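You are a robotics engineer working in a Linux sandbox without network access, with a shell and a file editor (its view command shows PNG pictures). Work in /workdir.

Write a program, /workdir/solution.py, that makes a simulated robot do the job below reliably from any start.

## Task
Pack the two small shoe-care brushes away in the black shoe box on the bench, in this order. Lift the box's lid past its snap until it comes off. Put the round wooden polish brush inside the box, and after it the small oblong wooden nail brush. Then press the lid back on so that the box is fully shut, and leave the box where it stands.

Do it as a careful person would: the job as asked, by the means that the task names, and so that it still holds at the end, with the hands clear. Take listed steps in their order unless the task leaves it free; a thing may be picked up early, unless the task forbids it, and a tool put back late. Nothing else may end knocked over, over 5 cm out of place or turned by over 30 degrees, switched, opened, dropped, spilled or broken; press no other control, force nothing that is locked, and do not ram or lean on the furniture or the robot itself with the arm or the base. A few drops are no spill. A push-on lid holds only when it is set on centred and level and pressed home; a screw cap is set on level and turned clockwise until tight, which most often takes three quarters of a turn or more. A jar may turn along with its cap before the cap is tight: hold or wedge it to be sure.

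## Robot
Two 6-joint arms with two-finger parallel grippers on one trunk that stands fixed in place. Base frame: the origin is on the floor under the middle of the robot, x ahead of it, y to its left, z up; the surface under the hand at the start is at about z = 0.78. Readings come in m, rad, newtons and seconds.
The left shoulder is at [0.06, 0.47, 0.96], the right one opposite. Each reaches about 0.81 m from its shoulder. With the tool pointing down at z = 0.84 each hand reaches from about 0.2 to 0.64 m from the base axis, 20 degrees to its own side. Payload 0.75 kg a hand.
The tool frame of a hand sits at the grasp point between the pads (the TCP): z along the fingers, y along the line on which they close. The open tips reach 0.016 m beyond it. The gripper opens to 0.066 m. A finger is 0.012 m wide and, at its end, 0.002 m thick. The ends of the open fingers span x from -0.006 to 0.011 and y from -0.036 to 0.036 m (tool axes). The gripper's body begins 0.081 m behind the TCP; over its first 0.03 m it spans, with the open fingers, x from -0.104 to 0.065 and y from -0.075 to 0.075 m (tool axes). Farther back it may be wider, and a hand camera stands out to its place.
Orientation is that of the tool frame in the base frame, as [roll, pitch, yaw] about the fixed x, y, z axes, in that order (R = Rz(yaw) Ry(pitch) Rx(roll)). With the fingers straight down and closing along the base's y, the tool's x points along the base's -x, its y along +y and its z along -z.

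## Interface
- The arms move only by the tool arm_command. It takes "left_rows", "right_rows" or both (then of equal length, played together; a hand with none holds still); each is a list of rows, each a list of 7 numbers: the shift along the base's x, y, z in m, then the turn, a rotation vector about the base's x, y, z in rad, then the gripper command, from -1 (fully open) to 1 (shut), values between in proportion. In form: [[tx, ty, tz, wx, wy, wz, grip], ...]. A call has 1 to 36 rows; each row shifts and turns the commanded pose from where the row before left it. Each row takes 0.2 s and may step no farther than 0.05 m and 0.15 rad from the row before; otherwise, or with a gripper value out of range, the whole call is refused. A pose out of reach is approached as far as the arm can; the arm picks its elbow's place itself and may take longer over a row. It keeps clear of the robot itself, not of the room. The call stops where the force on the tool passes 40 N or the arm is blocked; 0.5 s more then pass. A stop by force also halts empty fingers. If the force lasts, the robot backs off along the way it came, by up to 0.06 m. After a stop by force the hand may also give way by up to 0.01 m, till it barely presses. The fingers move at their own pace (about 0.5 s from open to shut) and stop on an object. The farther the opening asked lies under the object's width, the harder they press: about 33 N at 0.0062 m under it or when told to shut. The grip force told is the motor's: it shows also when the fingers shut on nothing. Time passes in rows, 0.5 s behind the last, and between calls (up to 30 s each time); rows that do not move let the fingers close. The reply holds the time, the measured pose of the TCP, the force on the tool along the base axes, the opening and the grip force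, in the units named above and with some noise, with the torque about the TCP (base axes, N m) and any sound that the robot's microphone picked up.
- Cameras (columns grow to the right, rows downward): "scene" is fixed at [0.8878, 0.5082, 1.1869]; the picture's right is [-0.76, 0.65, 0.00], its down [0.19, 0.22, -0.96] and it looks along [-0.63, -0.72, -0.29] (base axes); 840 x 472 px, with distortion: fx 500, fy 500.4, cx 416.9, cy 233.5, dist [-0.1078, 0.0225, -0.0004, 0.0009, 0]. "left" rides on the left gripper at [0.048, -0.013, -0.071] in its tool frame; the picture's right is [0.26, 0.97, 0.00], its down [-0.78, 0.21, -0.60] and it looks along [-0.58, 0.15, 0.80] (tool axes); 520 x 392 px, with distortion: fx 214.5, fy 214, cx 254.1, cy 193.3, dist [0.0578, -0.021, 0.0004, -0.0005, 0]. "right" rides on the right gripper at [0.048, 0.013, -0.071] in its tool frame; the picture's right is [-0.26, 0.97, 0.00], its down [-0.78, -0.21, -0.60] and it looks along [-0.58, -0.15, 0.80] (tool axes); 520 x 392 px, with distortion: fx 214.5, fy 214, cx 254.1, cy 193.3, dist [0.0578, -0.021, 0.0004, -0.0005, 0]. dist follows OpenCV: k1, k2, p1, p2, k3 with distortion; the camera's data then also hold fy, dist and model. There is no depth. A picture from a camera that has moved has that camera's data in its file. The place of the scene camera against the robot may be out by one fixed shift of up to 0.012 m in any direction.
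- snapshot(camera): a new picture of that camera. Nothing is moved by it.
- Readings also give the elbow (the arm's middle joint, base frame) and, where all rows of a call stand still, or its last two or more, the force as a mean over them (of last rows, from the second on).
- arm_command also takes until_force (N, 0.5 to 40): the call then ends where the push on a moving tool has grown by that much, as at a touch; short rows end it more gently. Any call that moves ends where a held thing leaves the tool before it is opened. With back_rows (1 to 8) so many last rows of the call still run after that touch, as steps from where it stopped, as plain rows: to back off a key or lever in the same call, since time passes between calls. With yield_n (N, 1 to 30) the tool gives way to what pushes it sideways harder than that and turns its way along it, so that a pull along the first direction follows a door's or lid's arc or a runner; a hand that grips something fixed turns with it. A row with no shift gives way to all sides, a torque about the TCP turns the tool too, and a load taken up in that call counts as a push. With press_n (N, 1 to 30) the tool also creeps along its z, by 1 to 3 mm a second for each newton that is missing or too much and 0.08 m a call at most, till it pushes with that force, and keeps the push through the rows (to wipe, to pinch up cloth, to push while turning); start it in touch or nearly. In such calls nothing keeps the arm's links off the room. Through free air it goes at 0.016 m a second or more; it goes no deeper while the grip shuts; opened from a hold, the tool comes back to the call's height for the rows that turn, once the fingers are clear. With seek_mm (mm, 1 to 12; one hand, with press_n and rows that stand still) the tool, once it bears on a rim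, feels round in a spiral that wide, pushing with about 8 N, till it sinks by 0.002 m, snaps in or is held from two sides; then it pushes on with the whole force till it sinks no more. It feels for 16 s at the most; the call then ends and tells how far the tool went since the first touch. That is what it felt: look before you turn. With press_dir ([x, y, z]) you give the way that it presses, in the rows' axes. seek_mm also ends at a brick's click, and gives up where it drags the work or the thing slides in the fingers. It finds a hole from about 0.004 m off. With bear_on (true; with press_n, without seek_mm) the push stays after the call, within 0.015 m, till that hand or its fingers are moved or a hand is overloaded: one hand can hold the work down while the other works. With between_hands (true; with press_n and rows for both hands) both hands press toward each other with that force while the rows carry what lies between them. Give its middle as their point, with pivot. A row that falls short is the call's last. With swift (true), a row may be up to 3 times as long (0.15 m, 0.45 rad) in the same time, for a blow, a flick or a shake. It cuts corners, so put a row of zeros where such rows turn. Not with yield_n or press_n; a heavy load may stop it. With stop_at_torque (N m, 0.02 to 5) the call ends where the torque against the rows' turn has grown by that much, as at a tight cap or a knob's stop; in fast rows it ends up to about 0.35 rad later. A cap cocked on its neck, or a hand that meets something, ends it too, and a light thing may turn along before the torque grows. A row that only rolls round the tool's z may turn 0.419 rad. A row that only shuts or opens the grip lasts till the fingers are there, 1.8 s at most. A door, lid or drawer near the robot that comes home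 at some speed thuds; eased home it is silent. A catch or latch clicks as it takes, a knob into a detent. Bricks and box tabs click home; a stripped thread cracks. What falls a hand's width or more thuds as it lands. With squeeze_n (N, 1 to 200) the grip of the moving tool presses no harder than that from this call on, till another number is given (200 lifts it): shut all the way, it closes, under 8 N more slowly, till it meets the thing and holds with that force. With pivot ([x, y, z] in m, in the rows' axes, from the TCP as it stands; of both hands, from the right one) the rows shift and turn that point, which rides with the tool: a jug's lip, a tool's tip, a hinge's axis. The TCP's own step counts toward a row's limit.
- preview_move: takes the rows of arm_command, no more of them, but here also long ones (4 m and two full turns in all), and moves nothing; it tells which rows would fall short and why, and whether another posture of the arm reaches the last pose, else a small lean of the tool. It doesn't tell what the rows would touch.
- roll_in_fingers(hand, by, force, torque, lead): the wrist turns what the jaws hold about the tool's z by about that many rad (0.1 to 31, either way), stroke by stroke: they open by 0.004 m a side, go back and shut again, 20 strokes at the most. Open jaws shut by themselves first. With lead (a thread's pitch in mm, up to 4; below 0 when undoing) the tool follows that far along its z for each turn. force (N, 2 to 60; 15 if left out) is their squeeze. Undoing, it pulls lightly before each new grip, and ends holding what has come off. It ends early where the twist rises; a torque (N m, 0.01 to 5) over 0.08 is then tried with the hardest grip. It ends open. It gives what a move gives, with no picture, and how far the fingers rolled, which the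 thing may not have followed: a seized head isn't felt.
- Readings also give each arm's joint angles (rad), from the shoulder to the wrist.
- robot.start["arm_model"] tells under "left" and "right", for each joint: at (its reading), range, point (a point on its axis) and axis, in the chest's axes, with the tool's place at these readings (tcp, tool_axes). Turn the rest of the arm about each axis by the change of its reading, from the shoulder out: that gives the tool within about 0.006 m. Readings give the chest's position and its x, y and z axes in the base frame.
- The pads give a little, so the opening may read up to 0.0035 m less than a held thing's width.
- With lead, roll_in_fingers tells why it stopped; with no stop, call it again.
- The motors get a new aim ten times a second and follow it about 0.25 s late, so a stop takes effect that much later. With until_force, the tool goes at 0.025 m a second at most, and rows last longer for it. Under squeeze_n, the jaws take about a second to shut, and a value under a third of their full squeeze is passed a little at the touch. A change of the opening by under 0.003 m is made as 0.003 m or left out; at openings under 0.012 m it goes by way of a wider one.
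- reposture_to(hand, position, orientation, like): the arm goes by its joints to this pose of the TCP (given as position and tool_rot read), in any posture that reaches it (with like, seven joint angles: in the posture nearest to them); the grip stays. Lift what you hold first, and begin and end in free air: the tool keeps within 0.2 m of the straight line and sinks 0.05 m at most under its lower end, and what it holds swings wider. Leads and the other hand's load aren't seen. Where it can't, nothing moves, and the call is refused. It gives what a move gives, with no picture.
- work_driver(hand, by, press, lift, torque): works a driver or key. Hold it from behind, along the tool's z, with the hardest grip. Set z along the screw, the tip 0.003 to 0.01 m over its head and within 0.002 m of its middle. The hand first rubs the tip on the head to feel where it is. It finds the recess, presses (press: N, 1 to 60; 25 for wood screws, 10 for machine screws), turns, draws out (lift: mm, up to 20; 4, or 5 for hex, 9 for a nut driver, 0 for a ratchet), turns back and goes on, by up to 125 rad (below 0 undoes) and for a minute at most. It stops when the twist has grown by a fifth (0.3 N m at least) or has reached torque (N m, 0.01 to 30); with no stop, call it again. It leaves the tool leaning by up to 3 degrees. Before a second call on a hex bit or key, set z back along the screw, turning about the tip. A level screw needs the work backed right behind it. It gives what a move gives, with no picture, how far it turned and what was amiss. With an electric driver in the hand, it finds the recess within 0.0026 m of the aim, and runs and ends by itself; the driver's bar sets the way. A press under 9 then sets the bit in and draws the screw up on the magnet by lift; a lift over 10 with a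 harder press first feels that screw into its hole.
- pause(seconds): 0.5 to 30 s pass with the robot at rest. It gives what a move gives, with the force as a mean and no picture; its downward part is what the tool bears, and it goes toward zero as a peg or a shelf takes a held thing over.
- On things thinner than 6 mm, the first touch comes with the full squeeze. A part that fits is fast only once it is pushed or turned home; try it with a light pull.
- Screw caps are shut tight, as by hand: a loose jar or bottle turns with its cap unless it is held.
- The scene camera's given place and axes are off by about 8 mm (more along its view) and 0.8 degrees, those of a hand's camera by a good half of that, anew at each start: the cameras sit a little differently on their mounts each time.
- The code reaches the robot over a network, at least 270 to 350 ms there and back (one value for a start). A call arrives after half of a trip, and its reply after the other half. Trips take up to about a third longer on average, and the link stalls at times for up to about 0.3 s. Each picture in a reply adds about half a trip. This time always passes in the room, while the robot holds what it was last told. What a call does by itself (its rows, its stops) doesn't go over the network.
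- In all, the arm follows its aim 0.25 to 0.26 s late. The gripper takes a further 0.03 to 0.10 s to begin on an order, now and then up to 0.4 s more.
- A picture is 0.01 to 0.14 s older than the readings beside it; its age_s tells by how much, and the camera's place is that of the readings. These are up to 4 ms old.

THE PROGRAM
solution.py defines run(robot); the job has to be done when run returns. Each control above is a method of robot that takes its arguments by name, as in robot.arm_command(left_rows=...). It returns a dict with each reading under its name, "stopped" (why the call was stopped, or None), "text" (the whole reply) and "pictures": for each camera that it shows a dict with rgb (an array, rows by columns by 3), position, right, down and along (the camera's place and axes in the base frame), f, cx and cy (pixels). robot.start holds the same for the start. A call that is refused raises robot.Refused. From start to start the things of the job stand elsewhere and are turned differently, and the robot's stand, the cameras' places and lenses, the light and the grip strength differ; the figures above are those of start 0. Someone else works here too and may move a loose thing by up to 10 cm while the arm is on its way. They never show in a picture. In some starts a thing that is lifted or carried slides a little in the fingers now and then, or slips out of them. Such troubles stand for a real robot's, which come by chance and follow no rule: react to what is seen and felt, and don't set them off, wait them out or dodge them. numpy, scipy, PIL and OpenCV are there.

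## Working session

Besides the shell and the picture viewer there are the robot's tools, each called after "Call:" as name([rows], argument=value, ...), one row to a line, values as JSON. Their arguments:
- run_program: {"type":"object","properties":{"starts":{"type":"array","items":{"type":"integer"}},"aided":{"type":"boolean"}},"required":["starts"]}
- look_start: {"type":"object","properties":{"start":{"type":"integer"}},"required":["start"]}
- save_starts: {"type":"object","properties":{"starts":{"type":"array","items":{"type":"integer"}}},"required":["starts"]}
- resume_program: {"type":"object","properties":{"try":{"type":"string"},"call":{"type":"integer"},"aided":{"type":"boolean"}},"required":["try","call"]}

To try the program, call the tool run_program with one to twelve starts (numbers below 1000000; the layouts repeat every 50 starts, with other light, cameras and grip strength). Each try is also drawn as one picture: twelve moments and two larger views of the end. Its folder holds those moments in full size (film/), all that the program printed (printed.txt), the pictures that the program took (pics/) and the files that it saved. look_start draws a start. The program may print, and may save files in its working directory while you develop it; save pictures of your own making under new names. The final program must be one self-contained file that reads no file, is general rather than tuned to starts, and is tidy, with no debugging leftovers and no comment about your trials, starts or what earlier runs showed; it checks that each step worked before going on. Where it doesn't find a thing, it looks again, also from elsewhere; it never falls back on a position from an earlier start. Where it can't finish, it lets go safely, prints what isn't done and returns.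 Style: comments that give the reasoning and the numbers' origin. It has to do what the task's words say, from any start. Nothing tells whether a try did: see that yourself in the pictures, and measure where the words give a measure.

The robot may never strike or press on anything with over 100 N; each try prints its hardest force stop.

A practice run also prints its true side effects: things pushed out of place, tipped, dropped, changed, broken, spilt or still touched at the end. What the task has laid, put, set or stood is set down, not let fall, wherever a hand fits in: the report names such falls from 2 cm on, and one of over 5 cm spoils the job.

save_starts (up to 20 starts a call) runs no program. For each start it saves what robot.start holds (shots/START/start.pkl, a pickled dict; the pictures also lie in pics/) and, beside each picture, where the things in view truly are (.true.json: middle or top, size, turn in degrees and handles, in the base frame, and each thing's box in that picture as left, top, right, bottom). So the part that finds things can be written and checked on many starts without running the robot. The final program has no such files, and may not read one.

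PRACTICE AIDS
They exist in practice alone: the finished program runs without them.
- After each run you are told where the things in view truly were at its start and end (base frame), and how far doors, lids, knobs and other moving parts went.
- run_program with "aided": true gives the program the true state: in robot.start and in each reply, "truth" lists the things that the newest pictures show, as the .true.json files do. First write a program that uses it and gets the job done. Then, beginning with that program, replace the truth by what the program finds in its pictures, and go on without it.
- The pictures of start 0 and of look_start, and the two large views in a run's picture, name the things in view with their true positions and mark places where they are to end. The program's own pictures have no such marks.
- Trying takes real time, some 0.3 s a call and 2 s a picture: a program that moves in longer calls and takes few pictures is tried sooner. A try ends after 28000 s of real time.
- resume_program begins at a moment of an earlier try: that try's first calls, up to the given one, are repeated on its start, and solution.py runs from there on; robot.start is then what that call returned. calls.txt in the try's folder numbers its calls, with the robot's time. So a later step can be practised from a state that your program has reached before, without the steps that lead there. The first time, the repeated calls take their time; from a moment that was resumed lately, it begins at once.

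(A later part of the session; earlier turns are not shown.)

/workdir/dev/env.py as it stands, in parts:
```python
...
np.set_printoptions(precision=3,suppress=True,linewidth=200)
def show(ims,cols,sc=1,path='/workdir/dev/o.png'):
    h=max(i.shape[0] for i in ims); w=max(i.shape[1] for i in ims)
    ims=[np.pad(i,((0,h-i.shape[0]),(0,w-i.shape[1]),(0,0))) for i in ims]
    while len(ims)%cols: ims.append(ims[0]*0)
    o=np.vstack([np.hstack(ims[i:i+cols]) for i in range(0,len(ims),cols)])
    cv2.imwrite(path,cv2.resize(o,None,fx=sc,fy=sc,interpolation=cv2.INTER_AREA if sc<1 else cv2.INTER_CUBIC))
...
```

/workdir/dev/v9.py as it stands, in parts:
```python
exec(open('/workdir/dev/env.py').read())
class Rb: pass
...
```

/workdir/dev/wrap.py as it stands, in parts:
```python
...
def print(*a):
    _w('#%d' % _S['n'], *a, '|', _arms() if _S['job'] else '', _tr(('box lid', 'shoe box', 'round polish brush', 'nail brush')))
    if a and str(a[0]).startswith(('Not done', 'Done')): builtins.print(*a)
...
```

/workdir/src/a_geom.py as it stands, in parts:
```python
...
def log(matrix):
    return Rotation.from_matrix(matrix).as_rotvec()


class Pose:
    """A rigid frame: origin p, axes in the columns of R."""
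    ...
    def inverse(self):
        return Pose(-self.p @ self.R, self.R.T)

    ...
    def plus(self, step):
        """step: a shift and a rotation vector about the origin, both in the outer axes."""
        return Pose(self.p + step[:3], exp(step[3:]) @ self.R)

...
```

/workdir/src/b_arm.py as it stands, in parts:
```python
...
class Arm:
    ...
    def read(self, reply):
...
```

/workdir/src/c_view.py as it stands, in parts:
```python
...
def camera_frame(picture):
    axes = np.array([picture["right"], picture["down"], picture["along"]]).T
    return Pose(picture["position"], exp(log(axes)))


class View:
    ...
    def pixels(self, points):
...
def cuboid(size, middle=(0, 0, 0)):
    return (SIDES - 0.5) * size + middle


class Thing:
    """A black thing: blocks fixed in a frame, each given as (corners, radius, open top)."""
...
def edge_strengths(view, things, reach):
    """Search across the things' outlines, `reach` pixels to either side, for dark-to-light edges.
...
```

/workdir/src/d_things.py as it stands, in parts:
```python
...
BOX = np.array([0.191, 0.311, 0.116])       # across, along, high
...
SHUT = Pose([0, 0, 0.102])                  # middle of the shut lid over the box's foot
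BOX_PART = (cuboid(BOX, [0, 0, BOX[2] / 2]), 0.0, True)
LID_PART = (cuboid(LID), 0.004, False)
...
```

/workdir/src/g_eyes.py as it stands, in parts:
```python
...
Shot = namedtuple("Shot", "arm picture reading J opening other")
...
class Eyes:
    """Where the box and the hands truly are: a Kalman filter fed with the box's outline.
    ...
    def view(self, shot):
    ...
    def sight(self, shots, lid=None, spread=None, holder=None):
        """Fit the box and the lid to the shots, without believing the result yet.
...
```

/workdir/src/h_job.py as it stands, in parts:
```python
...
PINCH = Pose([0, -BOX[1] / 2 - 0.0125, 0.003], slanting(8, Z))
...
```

View /workdir/runs/018_start12/film.png

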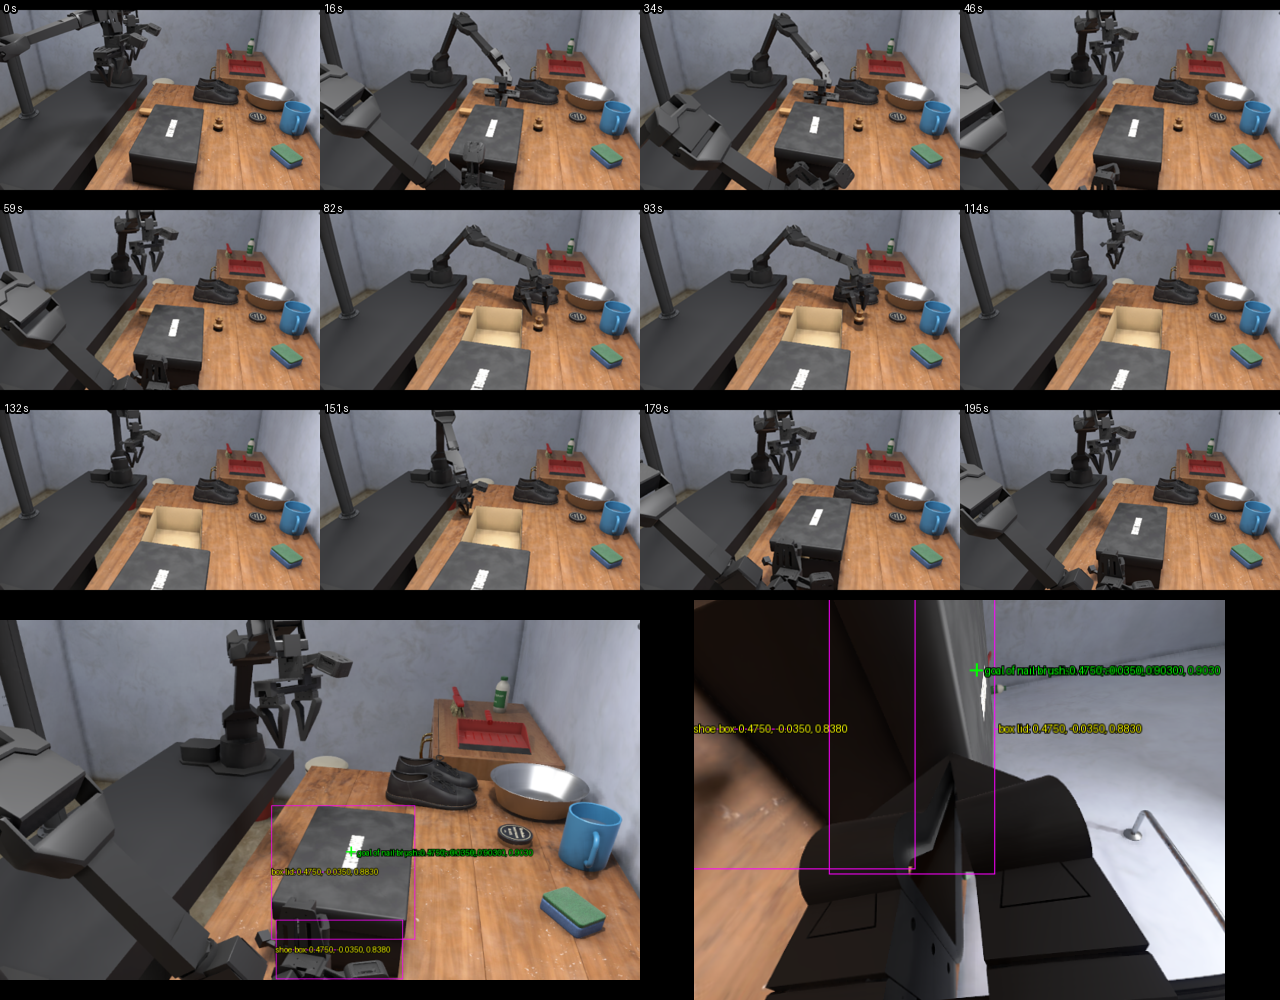

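```bash
cd /workdir; sed -n '/ pinch |/,$p' runs/018_start12/log.txt | cut -c1-290 | head -70; cat runs/018_start12/printed.txt | head
```

```text
#37 pinch | L[ 351   16 1077] F[-7 12 -5] o65.8/0 R[ 453 -222  887] F[-3 -2 -8] o66.0/0  lid[467 -49 883 y-88 t0 865-901] box[467 -49 838 y-87 t0 780-896] round[626 158 811 y-107 t0 780-842] nail[305 202 797 y-180 t0 780-814]
#38 shut | L[ 350   16 1076] F[-7 10 -5] o65.8/0 R[ 454 -222  887] F[ 2  0 -2] o34.8/30  lid[467 -48 884 y-88 t1 865-904] box[467 -49 838 y-87 t0 780-896] round[626 158 811 y-107 t0 780-842] nail[305 202 797 y-180 t0 780-814]
#41    sight [36, 67] [0.58 0.49] box [445. -53.] y1.3 lid/seat [-13.  -7.  90.] [5.6 2.3 5.1] dl [-1.  0. -1.] 0.4 dr [-1. -1. -0.] 0.3  lid[465 -50 963 y-87 t2 938-987] box[467 -48 838 y-87 t0 780-896]
#44    sight [34, 0] [0.59 0.  ] box [445. -54.] y1.2 lid/seat [   0. -302.   65.] [-0.1  0.3  0.2] dl [-0.  3. -1.] 0.6  lid[487 -354 936 y-93 t4 904-967] box[467 -48 838 y-87 t0 780-896]
#44    brushes  nail0 [289. 199.] c0.92 v0.55 nail0 [588.  48.] c0.82 v0.25 roun1 [623. 150.] c0.49 v1.00 |  round[626 158 811 y-107 t0 780-842] nail[305 202 797 y-180 t0 780-814]
#46    sight [0, 0] [0. 0.] box [445. -54.] y1.2 lid/seat [   1. -303.   64.] [-0.1  0.2  0.2] dl [0. 0. 0.] 0.0  lid[487 -354 935 y-93 t4 904-967] box[467 -48 838 y-87 t0 780-896]
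#46    brushes  roun0 [609. 148.] c0.44 v1.00 |  round[626 158 811 y-107 t0 780-842] nail[305 202 797 y-180 t0 780-814]
#51    sight [13, 0] [0.87 0.  ] box [445. -54.] y1.3 lid/seat [   1. -303.   64.] [-0.   0.2  0.2] dl [-3. -3. -1.] 0.5  lid[487 -355 935 y-93 t4 903-967] box[467 -48 838 y-87 t0 780-896]
#51    brushes  roun0 [609. 150.] c0.55 v1.00 |  round[626 158 811 y-107 t0 780-842] nail[305 202 797 y-180 t0 780-814]
#55    sight [14, 0] [0.88 0.  ] box [444. -53.] y1.3 lid/seat [   1. -303.   64.] [-0.   0.3  0.2] dl [ 0. -2.  5.] 0.4  lid[487 -355 935 y-93 t4 903-966] box[467 -48 838 y-87 t0 780-896]
#55    brushes  roun0 [612. 145.] c0.53 v1.00 |  round[626 158 811 y-107 t0 780-842] nail[305 202 797 y-180 t0 780-814]
#55 around | L[608 148 843] F[ 3 -2  3] o56.7/0 R[ 459 -522  947] F[-4  3  2] o34.8/30  lid[487 -355 935 y-93 t4 903-966] box[467 -48 838 y-87 t0 780-896] round[626 158 811 y-107 t0 780-842] nail[305 202 797 y-180 t0 780-814]
#56 gripped | L[607 148 842] F[ 4 -1  4] o32.0/30 R[ 459 -522  947] F[-3  3  1] o34.8/30  lid[487 -355 935 y-93 t4 903-966] box[467 -48 838 y-87 t0 780-896] round[624 157 811 y-107 t1 780-843] nail[305 202 797 y-180 t0 780-814]
#59    sight [0, 21] [0.   0.38] box [446. -54.] y1.4 lid/seat [   7. -304.   59.] [-1.2 -0.6 -1.9] dl [-7. -5.  9.] 1.2  lid[487 -355 934 y-93 t4 903-966] box[467 -48 838 y-87 t0 780-896]
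#59    brushes  |  round[480 -87 974 y-120 t10 939-1010] nail[305 202 797 y-180 t0 780-814]
#63 down | L[456 -83 846] F[-19  22   1] o32.0/30 R[ 459 -522  946] F[-3  1  1] o34.8/30  lid[487 -355 934 y-92 t4 903-965] box[467 -48 838 y-87 t0 780-896] round[478 -79 816 y-122 t2 784-847] nail[305 202 797 y-180 t0 780-814]
#64 released | L[456 -83 846] F[-10  12   2] o45.0/0 R[ 459 -522  946] F[-2  2  0] o34.8/30  lid[487 -355 934 y-92 t4 903-965] box[467 -48 838 y-87 t0 780-896] round[478 -79 815 y-122 t0 784-846] nail[305 202 797 y-180 t0 780-814]
#66    sight [0, 42] [0.   0.78] box [446. -53.] y1.7 lid/seat [   7. -306.   55.] [-2.3 -1.5 -2.5] dl [-1.  5.  9.] 1.6  lid[487 -355 934 y-92 t4 902-965] box[467 -48 838 y-87 t0 780-896]
#66    brushes  nail0 [ 467. -143.] c0.87 v0.61 |  round[478 -79 815 y-122 t0 784-846] nail[305 202 797 y-180 t0 780-814]
#68    sight [32, 0] [0.63 0.  ] box [445. -53.] y1.3 lid/seat [   0. -303.   63.] [0.1 0.5 0.3] dl [1. 3. 2.] 0.7  lid[487 -355 934 y-92 t4 902-965] box[467 -48 838 y-87 t0 780-896]
#68    brushes  nail0 [290. 201.] c0.92 v0.50 |  round[478 -79 815 y-122 t0 784-846] nail[305 202 797 y-180 t0 780-814]
#70    sight [15, 0] [0.52 0.  ] box [445. -53.] y1.3 lid/seat [   0. -303.   63.] [0.1 0.5 0.3] dl [1. 1. 0.] 0.2  lid[487 -355 933 y-92 t4 902-965] box[467 -48 838 y-87 t0 780-896]
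#70    brushes  |  round[478 -79 815 y-122 t0 784-846] nail[305 202 797 y-180 t0 780-814]
#72    sight [19, 0] [0.41 0.  ] box [444. -53.] y1.4 lid/seat [  -0. -304.   63.] [0.1 0.5 0.3] dl [ 4.  2. -5.] 1.5  lid[487 -355 933 y-92 t4 902-965] box[467 -48 838 y-87 t0 780-896]
#72    brushes  nail0 [288. 203.] c0.86 v0.50 |  round[478 -79 815 y-122 t0 784-846] nail[305 202 797 y-180 t0 780-814]
#74    sight [14, 0] [0.5 0. ] box [445. -53.] y1.3 lid/seat [   0. -303.   63.] [0.1 0.5 0.3] dl [-0. -0.  0.] 0.1  lid[487 -355 933 y-92 t4 902-965] box[467 -48 838 y-87 t0 780-896]
#74    brushes  nail0 [293. 182.] c0.89 v0.50 |  round[478 -79 815 y-122 t0 784-846] nail[305 202 797 y-180 t0 780-814]
#76    sight [13, 0] [0.81 0.  ] box [444. -53.] y1.3 lid/seat [  -0. -303.   63.] [0.1 0.5 0.3] dl [1. 1. 0.] 0.3  lid[487 -355 933 y-92 t4 902-964] box[467 -48 838 y-87 t0 780-896]
#76    brushes  |  round[478 -79 815 y-122 t0 784-846] nail[305 202 797 y-180 t0 780-814]
#78    sight [0, 0] [0. 0.] box [444. -53.] y1.3 lid/seat [  -0. -303.   63.] [0.1 0.6 0.3] dl [0. 0. 0.] 0.0  lid[487 -355 933 y-92 t4 902-964] box[467 -48 838 y-87 t0 780-896]
#78    brushes  nail2 [675. -88.] c0.54 v0.50 |  round[478 -79 815 y-122 t0 784-846] nail[305 202 797 y-180 t0 780-814]
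#80    sight [26, 0] [0.74 0.  ] box [445. -54.] y1.3 lid/seat [  -0. -303.   63.] [0.1 0.6 0.3] dl [-2.  1.  2.] 0.2  lid[487 -355 933 y-92 t4 902-964] box[467 -48 838 y-87 t0 780-896]
#80    brushes  nail0 [289. 201.] c0.93 v1.00 nail1 [208. 110.] c0.68 v0.75 nail1 [206. 117.] c0.61 v0.75 nail0 [632.  40.] c0.88 v0.75 |  round[478 -79 815 y-122 t0 784-846] nail[305 202 797 y-180 t0 780-814]
#82    sight [24, 0] [0.92 0.  ] box [445. -54.] y1.3 lid/seat [  -0. -303.   62.] [0.1 0.6 0.3] dl [ 1.  2. -3.] 0.3  lid[486 -355 933 y-92 t4 901-964] box[467 -48 838 y-87 t0 780-896]
#82    brushes  nail0 [289. 202.] c0.94 v0.80 |  round[478 -79 815 y-122 t0 784-846] nail[305 202 797 y-180 t0 780-814]
#87    sight [17, 0] [0.81 0.  ] box [445. -54.] y1.3 lid/seat [  -0. -303.   62.] [0.1 0.6 0.3] dl [ 0. -0. -1.] 0.1  lid[486 -355 932 y-92 t4 901-964] box[467 -48 838 y-87 t0 780-896]
#87    brushes  nail0 [288. 201.] c0.92 v0.97 |  round[478 -79 815 y-122 t0 784-846] nail[305 202 797 y-180 t0 780-814]
#90    sight [10, 0] [0.91 0.  ] box [445. -54.] y1.3 lid/seat [  -0. -303.   62.] [0.1 0.6 0.3] dl [0. 0. 0.] 0.0  lid[486 -355 932 y-92 t4 901-964] box[467 -48 838 y-87 t0 780-896]
#90    brushes  nail0 [289. 201.] c0.91 v1.00 |  round[478 -79 815 y-122 t0 784-846] nail[305 202 797 y-180 t0 780-814]
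#90 around | L[291 200 812] F[-7  9  2] o60.1/0 R[ 459 -523  944] F[-1  1  0] o34.8/30  lid[486 -355 932 y-92 t4 901-964] box[467 -48 838 y-87 t0 780-896] round[478 -79 815 y-122 t0 784-846] nail[305 202 797 y-180 t0 780-814]
#91 gripped | L[292 201 811] F[-5  6  3] o35.1/31 R[ 459 -523  944] F[0 0 0] o34.8/29  lid[486 -355 932 y-92 t4 901-964] box[467 -48 838 y-87 t0 780-896] round[478 -79 815 y-122 t0 784-846] nail[306 202 797 y180 t0 780-814]
#94    sight [0, 10] [0.   0.38] box [445. -54.] y1.2 lid/seat [  -1. -304.   63.] [0.4 0.7 0.6] dl [ 5.  4. -4.] 0.7  lid[486 -355 932 y-92 t4 901-964] box[467 -48 838 y-87 t0 780-896]
#94    brushes  nail0 [474.  22.] c0.79 v0.47 nail0 [406. -73.] c0.61 v1.00 |  round[478 -79 815 y-122 t0 784-846] nail[458 -4 970 y92 t8 946-994]
#100 down | L[445  -7 820] F[1 0 4] o35.1/30 R[ 458 -523  944] F[0 0 0] o34.8/30  lid[486 -355 932 y-92 t4 900-963] box[467 -48 838 y-87 t0 780-896] round[478 -79 815 y-122 t0 784-846] nail[457 -6 805 y91 t1 787-822]
#101 released | L[443  -7 817] F[ 5 -6  6] o48.1/0 R[ 458 -523  944] F[0 0 0] o34.8/31  lid[486 -355 932 y-92 t4 900-963] box[467 -48 838 y-87 t0 780-896] round[478 -79 815 y-122 t0 784-846] nail[457 -6 801 y91 t0 784-818]
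#103    sight [0, 17] [0.   0.47] box [444. -54.] y1.4 lid/seat [   2. -302.   61.] [-0.1  0.4 -0.4] dl [-11.  -8.   7.] 1.3  lid[486 -355 932 y-92 t4 900-963] box[467 -48 838 y-87 t0 780-896]
#103    brushes  |  round[478 -79 815 y-122 t0 784-846] nail[457 -6 801 y91 t0 784-818]
#106    sight [47, 64] [0.42 0.43] box [448. -55.] y1.4 lid/seat [  5. -23.  60.] [ 0.6 -0.8 -3.5] dl [-3. -8. -6.] 0.9 dr [ 0. -1.  0.] 0.2  lid[479 -67 938 y-93 t3 911-964] box[467 -48 838 y-87 t0 780-896]
#110    sight [40, 70] [0.39 0.49] box [446. -56.] y1.7 lid/seat [  6. -12.  56.] [ 3.5 -5.8 -5.1] dl [ 0. -4. -5.] 0.3 dr [-0.  1. -1.] 0.2  lid[473 -60 939 y-93 t8 901-976] box[467 -48 838 y-87 t0 780-896]
#111 corner | L[ 341   24 1082] F[ 12 -17   8] o66.0/0 R[ 446 -233  912] F[-11  -2   6] o34.8/30  lid[471 -59 925 y-91 t7 886-964] box[469 -48 838 y-87 t0 780-896] round[482 -79 815 y-121 t0 784-846] nail[459 -6 801 y92 t0 784-818]
#112 side | L[ 341   24 1082] F[ 11 -17   8] o66.0/0 R[ 451 -232  908] F[-12  -1   5] o34.8/30  lid[467 -57 916 y-88 t6 882-949] box[469 -48 838 y-87 t0 780-896] round[482 -79 815 y-121 t0 784-846] nail[460 -6 801 y92 t0 784-818]
#113 end | L[ 341   24 1083] F[ 11 -14   6] o66.0/0 R[ 452 -233  901] F[-13   0  11] o34.8/30  lid[467 -58 913 y-87 t7 874-953] box[469 -48 838 y-87 t0 780-896] round[482 -79 815 y-121 t0 784-846] nail[460 -6 801 y92 t0 784-818]
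#114 home | L[ 341   24 1083] F[  9 -14   6] o66.0/0 R[ 455 -222  900] F[-10  -6   9] o35.1/30  lid[474 -47 913 y-89 t8 873-954] box[476 -38 838 y-88 t0 780-896] round[487 -70 815 y-123 t0 784-846] nail[467 4 801 y90 t0 784-818]
#115 >> ['stopped in row 8 (right hand): the held thing left the tool; the commanded pose is now the measured one']
Traceback (most recent call last):
  File "solution.py", line 1242, in run
    try: _run(_Robot(robot))
         ~~~~^^^^^^^^^^^^^^^
  File "solution.py", line 1173, in run
    Job(robot).work()
    ~~~~~~~~~~~~~~~^^
  File "solution.py", line 1168, in work
    self.replace_lid()
    ~~~~~~~~~~~~~~~~^^
  File "solution.py", line 1079, in replace_lid
    self.body.move({right: pose}, **slow)
    ~~~~~~~~~~~~~~^^^^^^^^^^^^^^^^^^^^^^^
  File "solution.py", line 249, in move
    self.play(commands, rest, **options)
    ~~~~~~~~~^^^^^^^^^^^^^^^^^^^^^^^^^^^
CRASH elf.play(commands, rest, **options)
    ~~~~~~~~~^^^^^^^^^^^^^^^^^^^^^^^^^^^
  File "solution.py", line 241, in play
    raise Stopped(self.reply["stopped"] or "out of reach")
<run_path>.Stopped: stopped in row 8 (right hand): the held thing left the tool; the commanded pose is now the measured one
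```

```bash
cd /workdir; cat dev/env.py; cat > dev/replay.py <<'E'
# offline replay of recorded sights:  from dev/env.py namespace
exec(open('/workdir/dev/env.py').read())
import pickle, types, time
def unplain(x):
    if isinstance(x, (list, tuple)) and len(x) == 3 and isinstance(x[0], str) and x[0] == 'Pose': return Pose(x[1], x[2])
    if isinstance(x, dict): return {k: unplain(v) for k, v in x.items()}
    if isinstance(x, list): return [unplain(v) for v in x]
    return x
def load(run): return unplain(pickle.load(open(f'/workdir/runs/{run}/rec.pkl', 'rb')))
class FA:
    def __init__(s, side): s.side = side
    @property
    def pose(s): return s.reading.plus(s.J @ s.offset)
def rebuild(r):
    arms = {s: FA(s) for s in ('left', 'right')}
    for s, a in arms.items(): a.reading, a.J = r['arms'][s]; a.offset = r['offsets'][s]
    e = Eyes.__new__(Eyes); e.body = types.SimpleNamespace(arms=tuple(arms.values()))
    e.mounts = {arms[s]: p for s, p in r['mounts'].items()}; e.slots = {arms['left']: slice(0, 6), arms['right']: slice(6, 12)}
    e.box, e.covariance = r['box'], r['cov'].copy()
    e.given = {}
    shots = [Shot(**{**s, 'arm': arms[s['arm']]}) for s in r['shots']]
    for sh in shots: e.given[sh.arm] = sh.reading.inverse() * camera_frame(sh.picture)
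    k = {x: (arms[y] if isinstance(y, str) else y) for x, y in r['k'].items()}
    return e, shots, k
def overlay(v, things):
    im = np.ascontiguousarray((255 * (v.rgb[..., ::-1] / 255.) ** .65).astype(np.uint8)); own, P, _, S, free = edge_strengths(v, things, 3)
    for u, st, fr, ow in zip(v.pixels(P), S, free, own):
        if fr: cv2.circle(im, (int(u[0] * 4), int(u[1] * 4)), 5, ((0, 255, 0) if ow is things[0] else (255, 255, 0)) if st[2:5].max() > .1 and abs(st.argmax() - 3) < 2 else ((0, 0, 255) if ow is things[0] else (255,0,255)), -1, cv2.LINE_AA, 2)
    return im
def grid(ims, cols):
    ims = list(ims)
    while len(ims) % cols: ims.append(ims[0] * 0)
    cv2.imwrite('/workdir/dev/o.png', np.vstack([np.hstack(ims[i:i + cols]) for i in range(0, len(ims), cols)]))
E
cat > dev/r1.py <<'E'
exec(open('/workdir/dev/replay.py').read())
R = load('018_start12'); ims = []
for r in R:
    if r['n'] in (41, 106, 110):
        e, shots, k = rebuild(r)
        things = [Thing(e.box, BOX_PART), Thing(k['holder'].pose * k['lid'], LID_PART)]
        if r['n']==41: held0=k['lid']
        things[1].pose=k['holder'].pose*held0
        for s in shots: ims.append(overlay(e.view(s), things))
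        ims.append(np.repeat((e.view(shots[0]).light*255).astype(np.uint8)[...,None],3,2))
grid(ims, 3)
E
python3 dev/r1.py
```

```text
import glob,pickle,json,sys,time
exec(''.join(open(f).read() for f in sorted(glob.glob('/workdir/src/*.py'))))
np.set_printoptions(precision=3,suppress=True,linewidth=200)
def show(ims,cols,sc=1,path='/workdir/dev/o.png'):
    h=max(i.shape[0] for i in ims); w=max(i.shape[1] for i in ims)
    ims=[np.pad(i,((0,h-i.shape[0]),(0,w-i.shape[1]),(0,0))) for i in ims]
    while len(ims)%cols: ims.append(ims[0]*0)
    o=np.vstack([np.hstack(ims[i:i+cols]) for i in range(0,len(ims),cols)])
    cv2.imwrite(path,cv2.resize(o,None,fx=sc,fy=sc,interpolation=cv2.INTER_AREA if sc<1 else cv2.INTER_CUBIC))
def bgr(rgb,g=0.7,text=''):
    im=np.ascontiguousarray((255*(np.clip(rgb,0,255)[...,::-1]/255.)**g).astype(np.uint8))
    cv2.putText(im,text,(4,14),0,0.5,(0,255,255),1); return im
def dotsat(im,uv,c=(0,255,0),r=1):
    for u in uv: cv2.circle(im,(int(round(u[0]*4)),int(round(u[1]*4))),int(r*4),c,-1,cv2.LINE_AA,2)
```

View /workdir/dev/o.png

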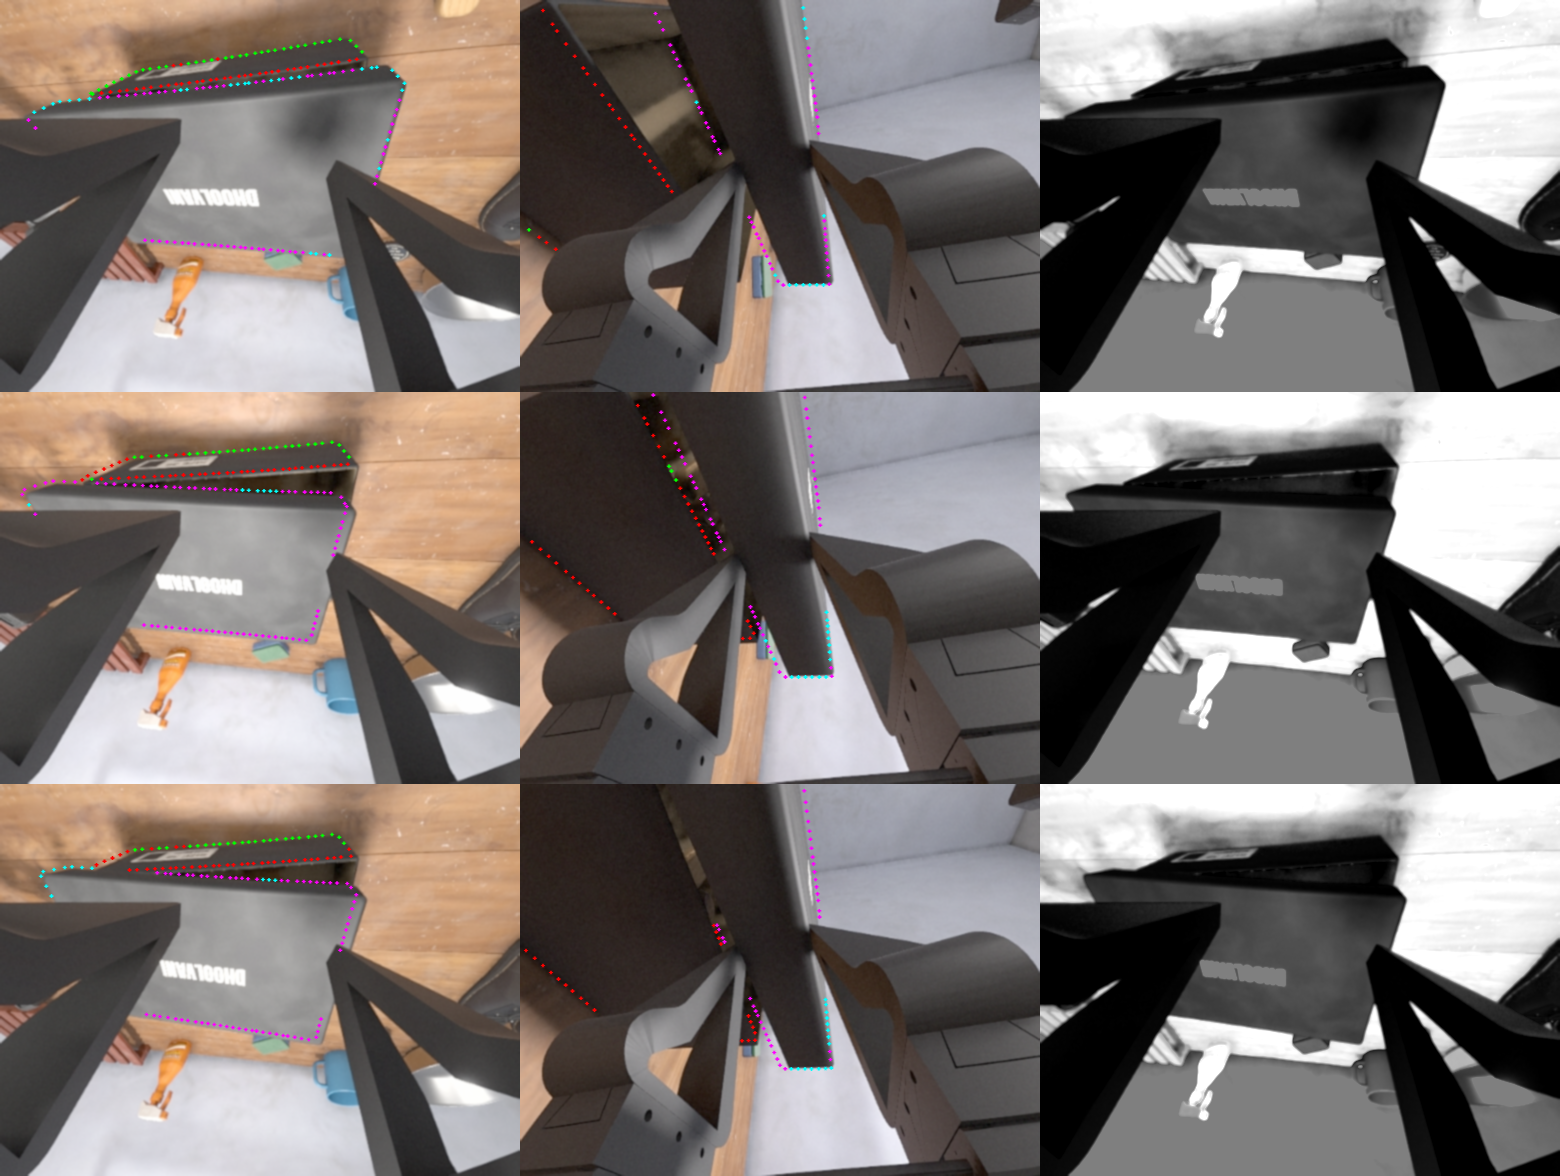

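```bash
cd /workdir; cat > dev/r1.py <<'E'
exec(open('/workdir/dev/replay.py').read())
BOX_PART = (cuboid(BOX, [0, 0, BOX[2] / 2]), 0.0, False)
ims = []
for run in ('018_start12','017_start12'):
  R = load(run)
  for r in R:
    if r['n'] in (41, 106, 110) and run[2]=='8' or r['n']==38 and run[2]=='7':
        e, shots, k = rebuild(r)
        if r['n'] in(38,41): held0=k['lid']; print('held0', held0.p, np.degrees(log(held0.R@PINCH.R)), 'nominal', PINCH.inverse().p)
        k['lid']=held0; k['spread']=(0.006,0.05)
        s=e.sight(shots,**k); h=k['holder']
        lid=h.reading.plus(h.J @ s.offsets[h])*s.lid; rel=(s.box*SHUT).inverse()*lid
        T=r['truth']; 
        print(r['n'], s.hits, np.round(s.shares,2), 'held',s.lid.p, np.degrees(log(s.lid.R@PINCH.R)), 'rel', rel.p*1000, np.degrees(log(rel.R)), 'true', (np.array(T['box lid']['centre'])-T['shoe box']['centre']-[0,0,.044])*1000, T['box lid']['yaw']-T['shoe box']['yaw'], T['box lid']['tilt'])
        things = [Thing(s.box, BOX_PART), Thing(lid, LID_PART)]
        for v in s.views: ims.append(overlay(v, things))
grid(ims, 4)
E
python3 dev/r1.py
```

```text
held0 [0.004 0.019 0.163] [-0.164  0.576  0.59 ] nominal [0.    0.02  0.167]
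41 [43, 69] [0.81 0.69] held [0.002 0.023 0.163] [0.401 0.874 0.436] rel [-1.462 -0.904 80.462] [ 2.255  0.805 -0.178] true [-2. -2. 81.] 0.0 2
106 [41, 63] [0.72 0.69] held [0.    0.018 0.166] [ 0.708 -0.352  0.797] rel [ 11.871 -18.456  52.125] [-1.19  -2.232 -5.798] true [ 12. -19.  56.] -6.0 3
110 [41, 62] [0.72 0.68] held [0.001 0.02  0.165] [1.011 0.056 0.577] rel [  6.218 -12.22   56.241] [ 2.443 -6.54  -5.473] true [  6. -12.  57.] -6.0 8
held0 [0.003 0.021 0.163] [-0.036  0.569  0.118] nominal [0.    0.02  0.167]
38 [43, 67] [0.78 0.68] held [0.001 0.024 0.163] [0.134 0.901 0.693] rel [-0.875 -0.846 77.437] [ 2.81   1.514 -0.   ] true [ 0. -1. 77.] 0.0 3
```

View /workdir/dev/o.png

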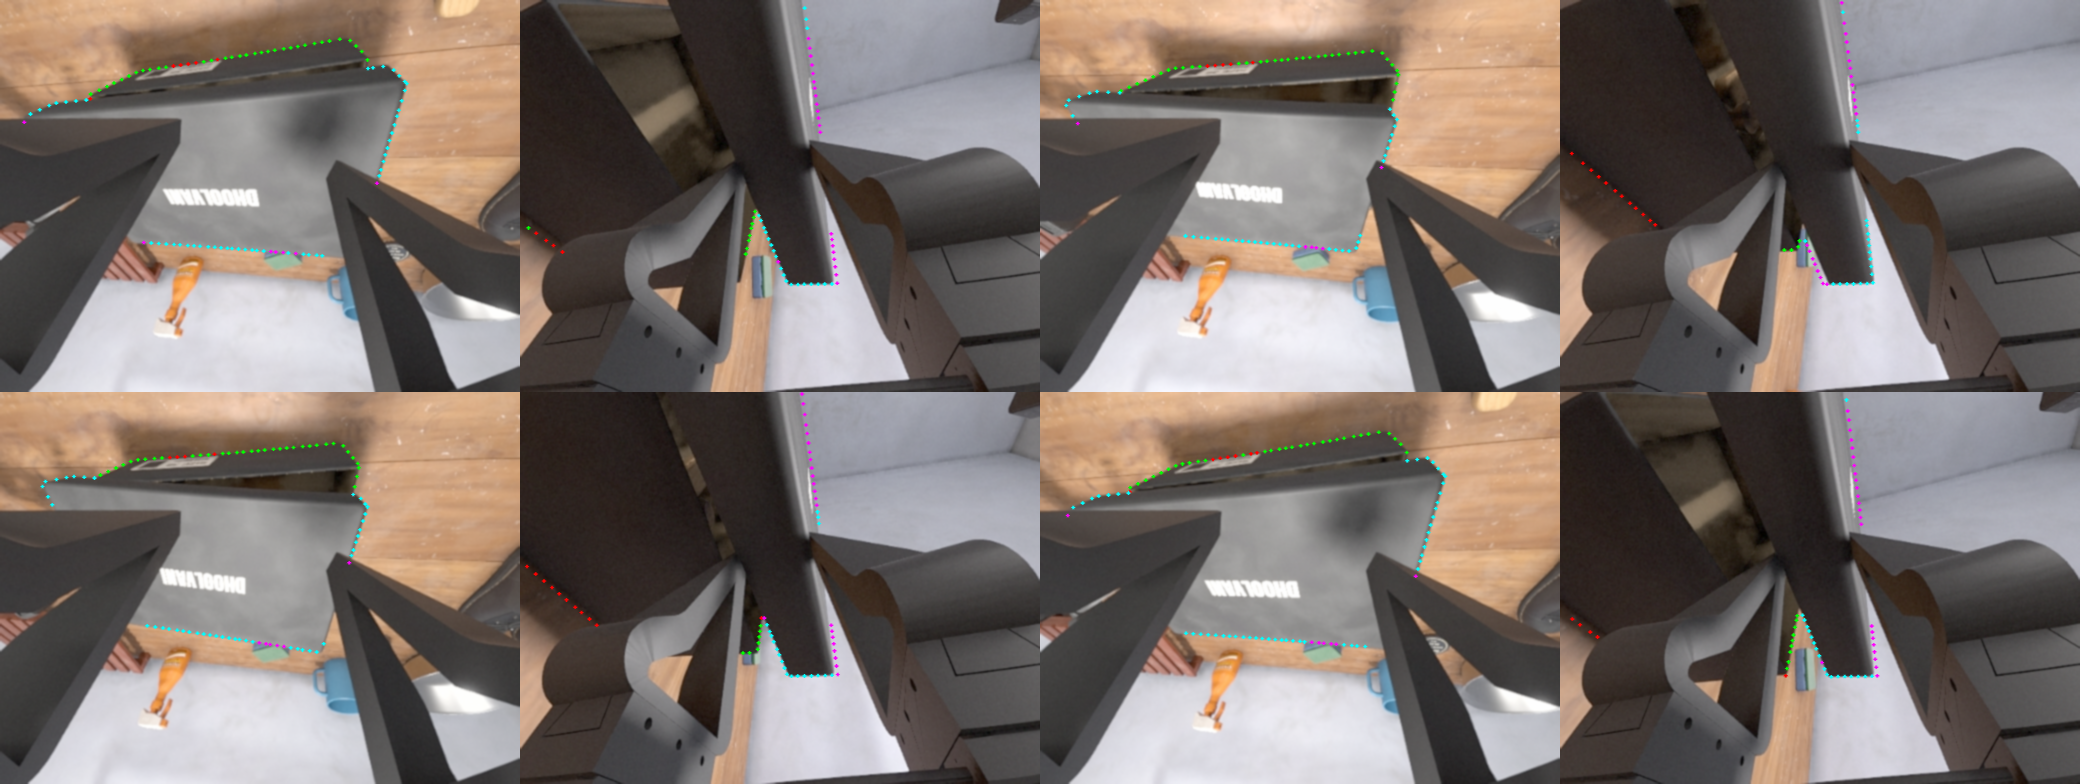

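```bash
cd /workdir/runs/018_start12; ls v*brush* | tr '\n' ' '; python3 - <<'E'
import cv2,glob,numpy as np
fs=[glob.glob('v%03d_*_brush.jpg'%n)[0] for n in (44,46,51,55,59,66,80,82,87,90,94,103)]
ims=[cv2.imread(f) for f in fs]
cv2.imwrite('/workdir/dev/o.png',np.vstack([np.hstack(ims[i:i+4]) for i in range(0,12,4)]))
E
```

```text
v044_37_brush.jpg v046_39_brush.jpg v051_41_brush.jpg v055_43_brush.jpg v059_45_brush.jpg v066_47_brush.jpg v068_49_brush.jpg v070_51_brush.jpg v072_53_brush.jpg v074_55_brush.jpg v076_57_brush.jpg v078_59_brush.jpg v080_61_brush.jpg v082_63_brush.jpg v087_65_brush.jpg v090_67_brush.jpg v094_69_brush.jpg v103_71_brush.jpg 
```

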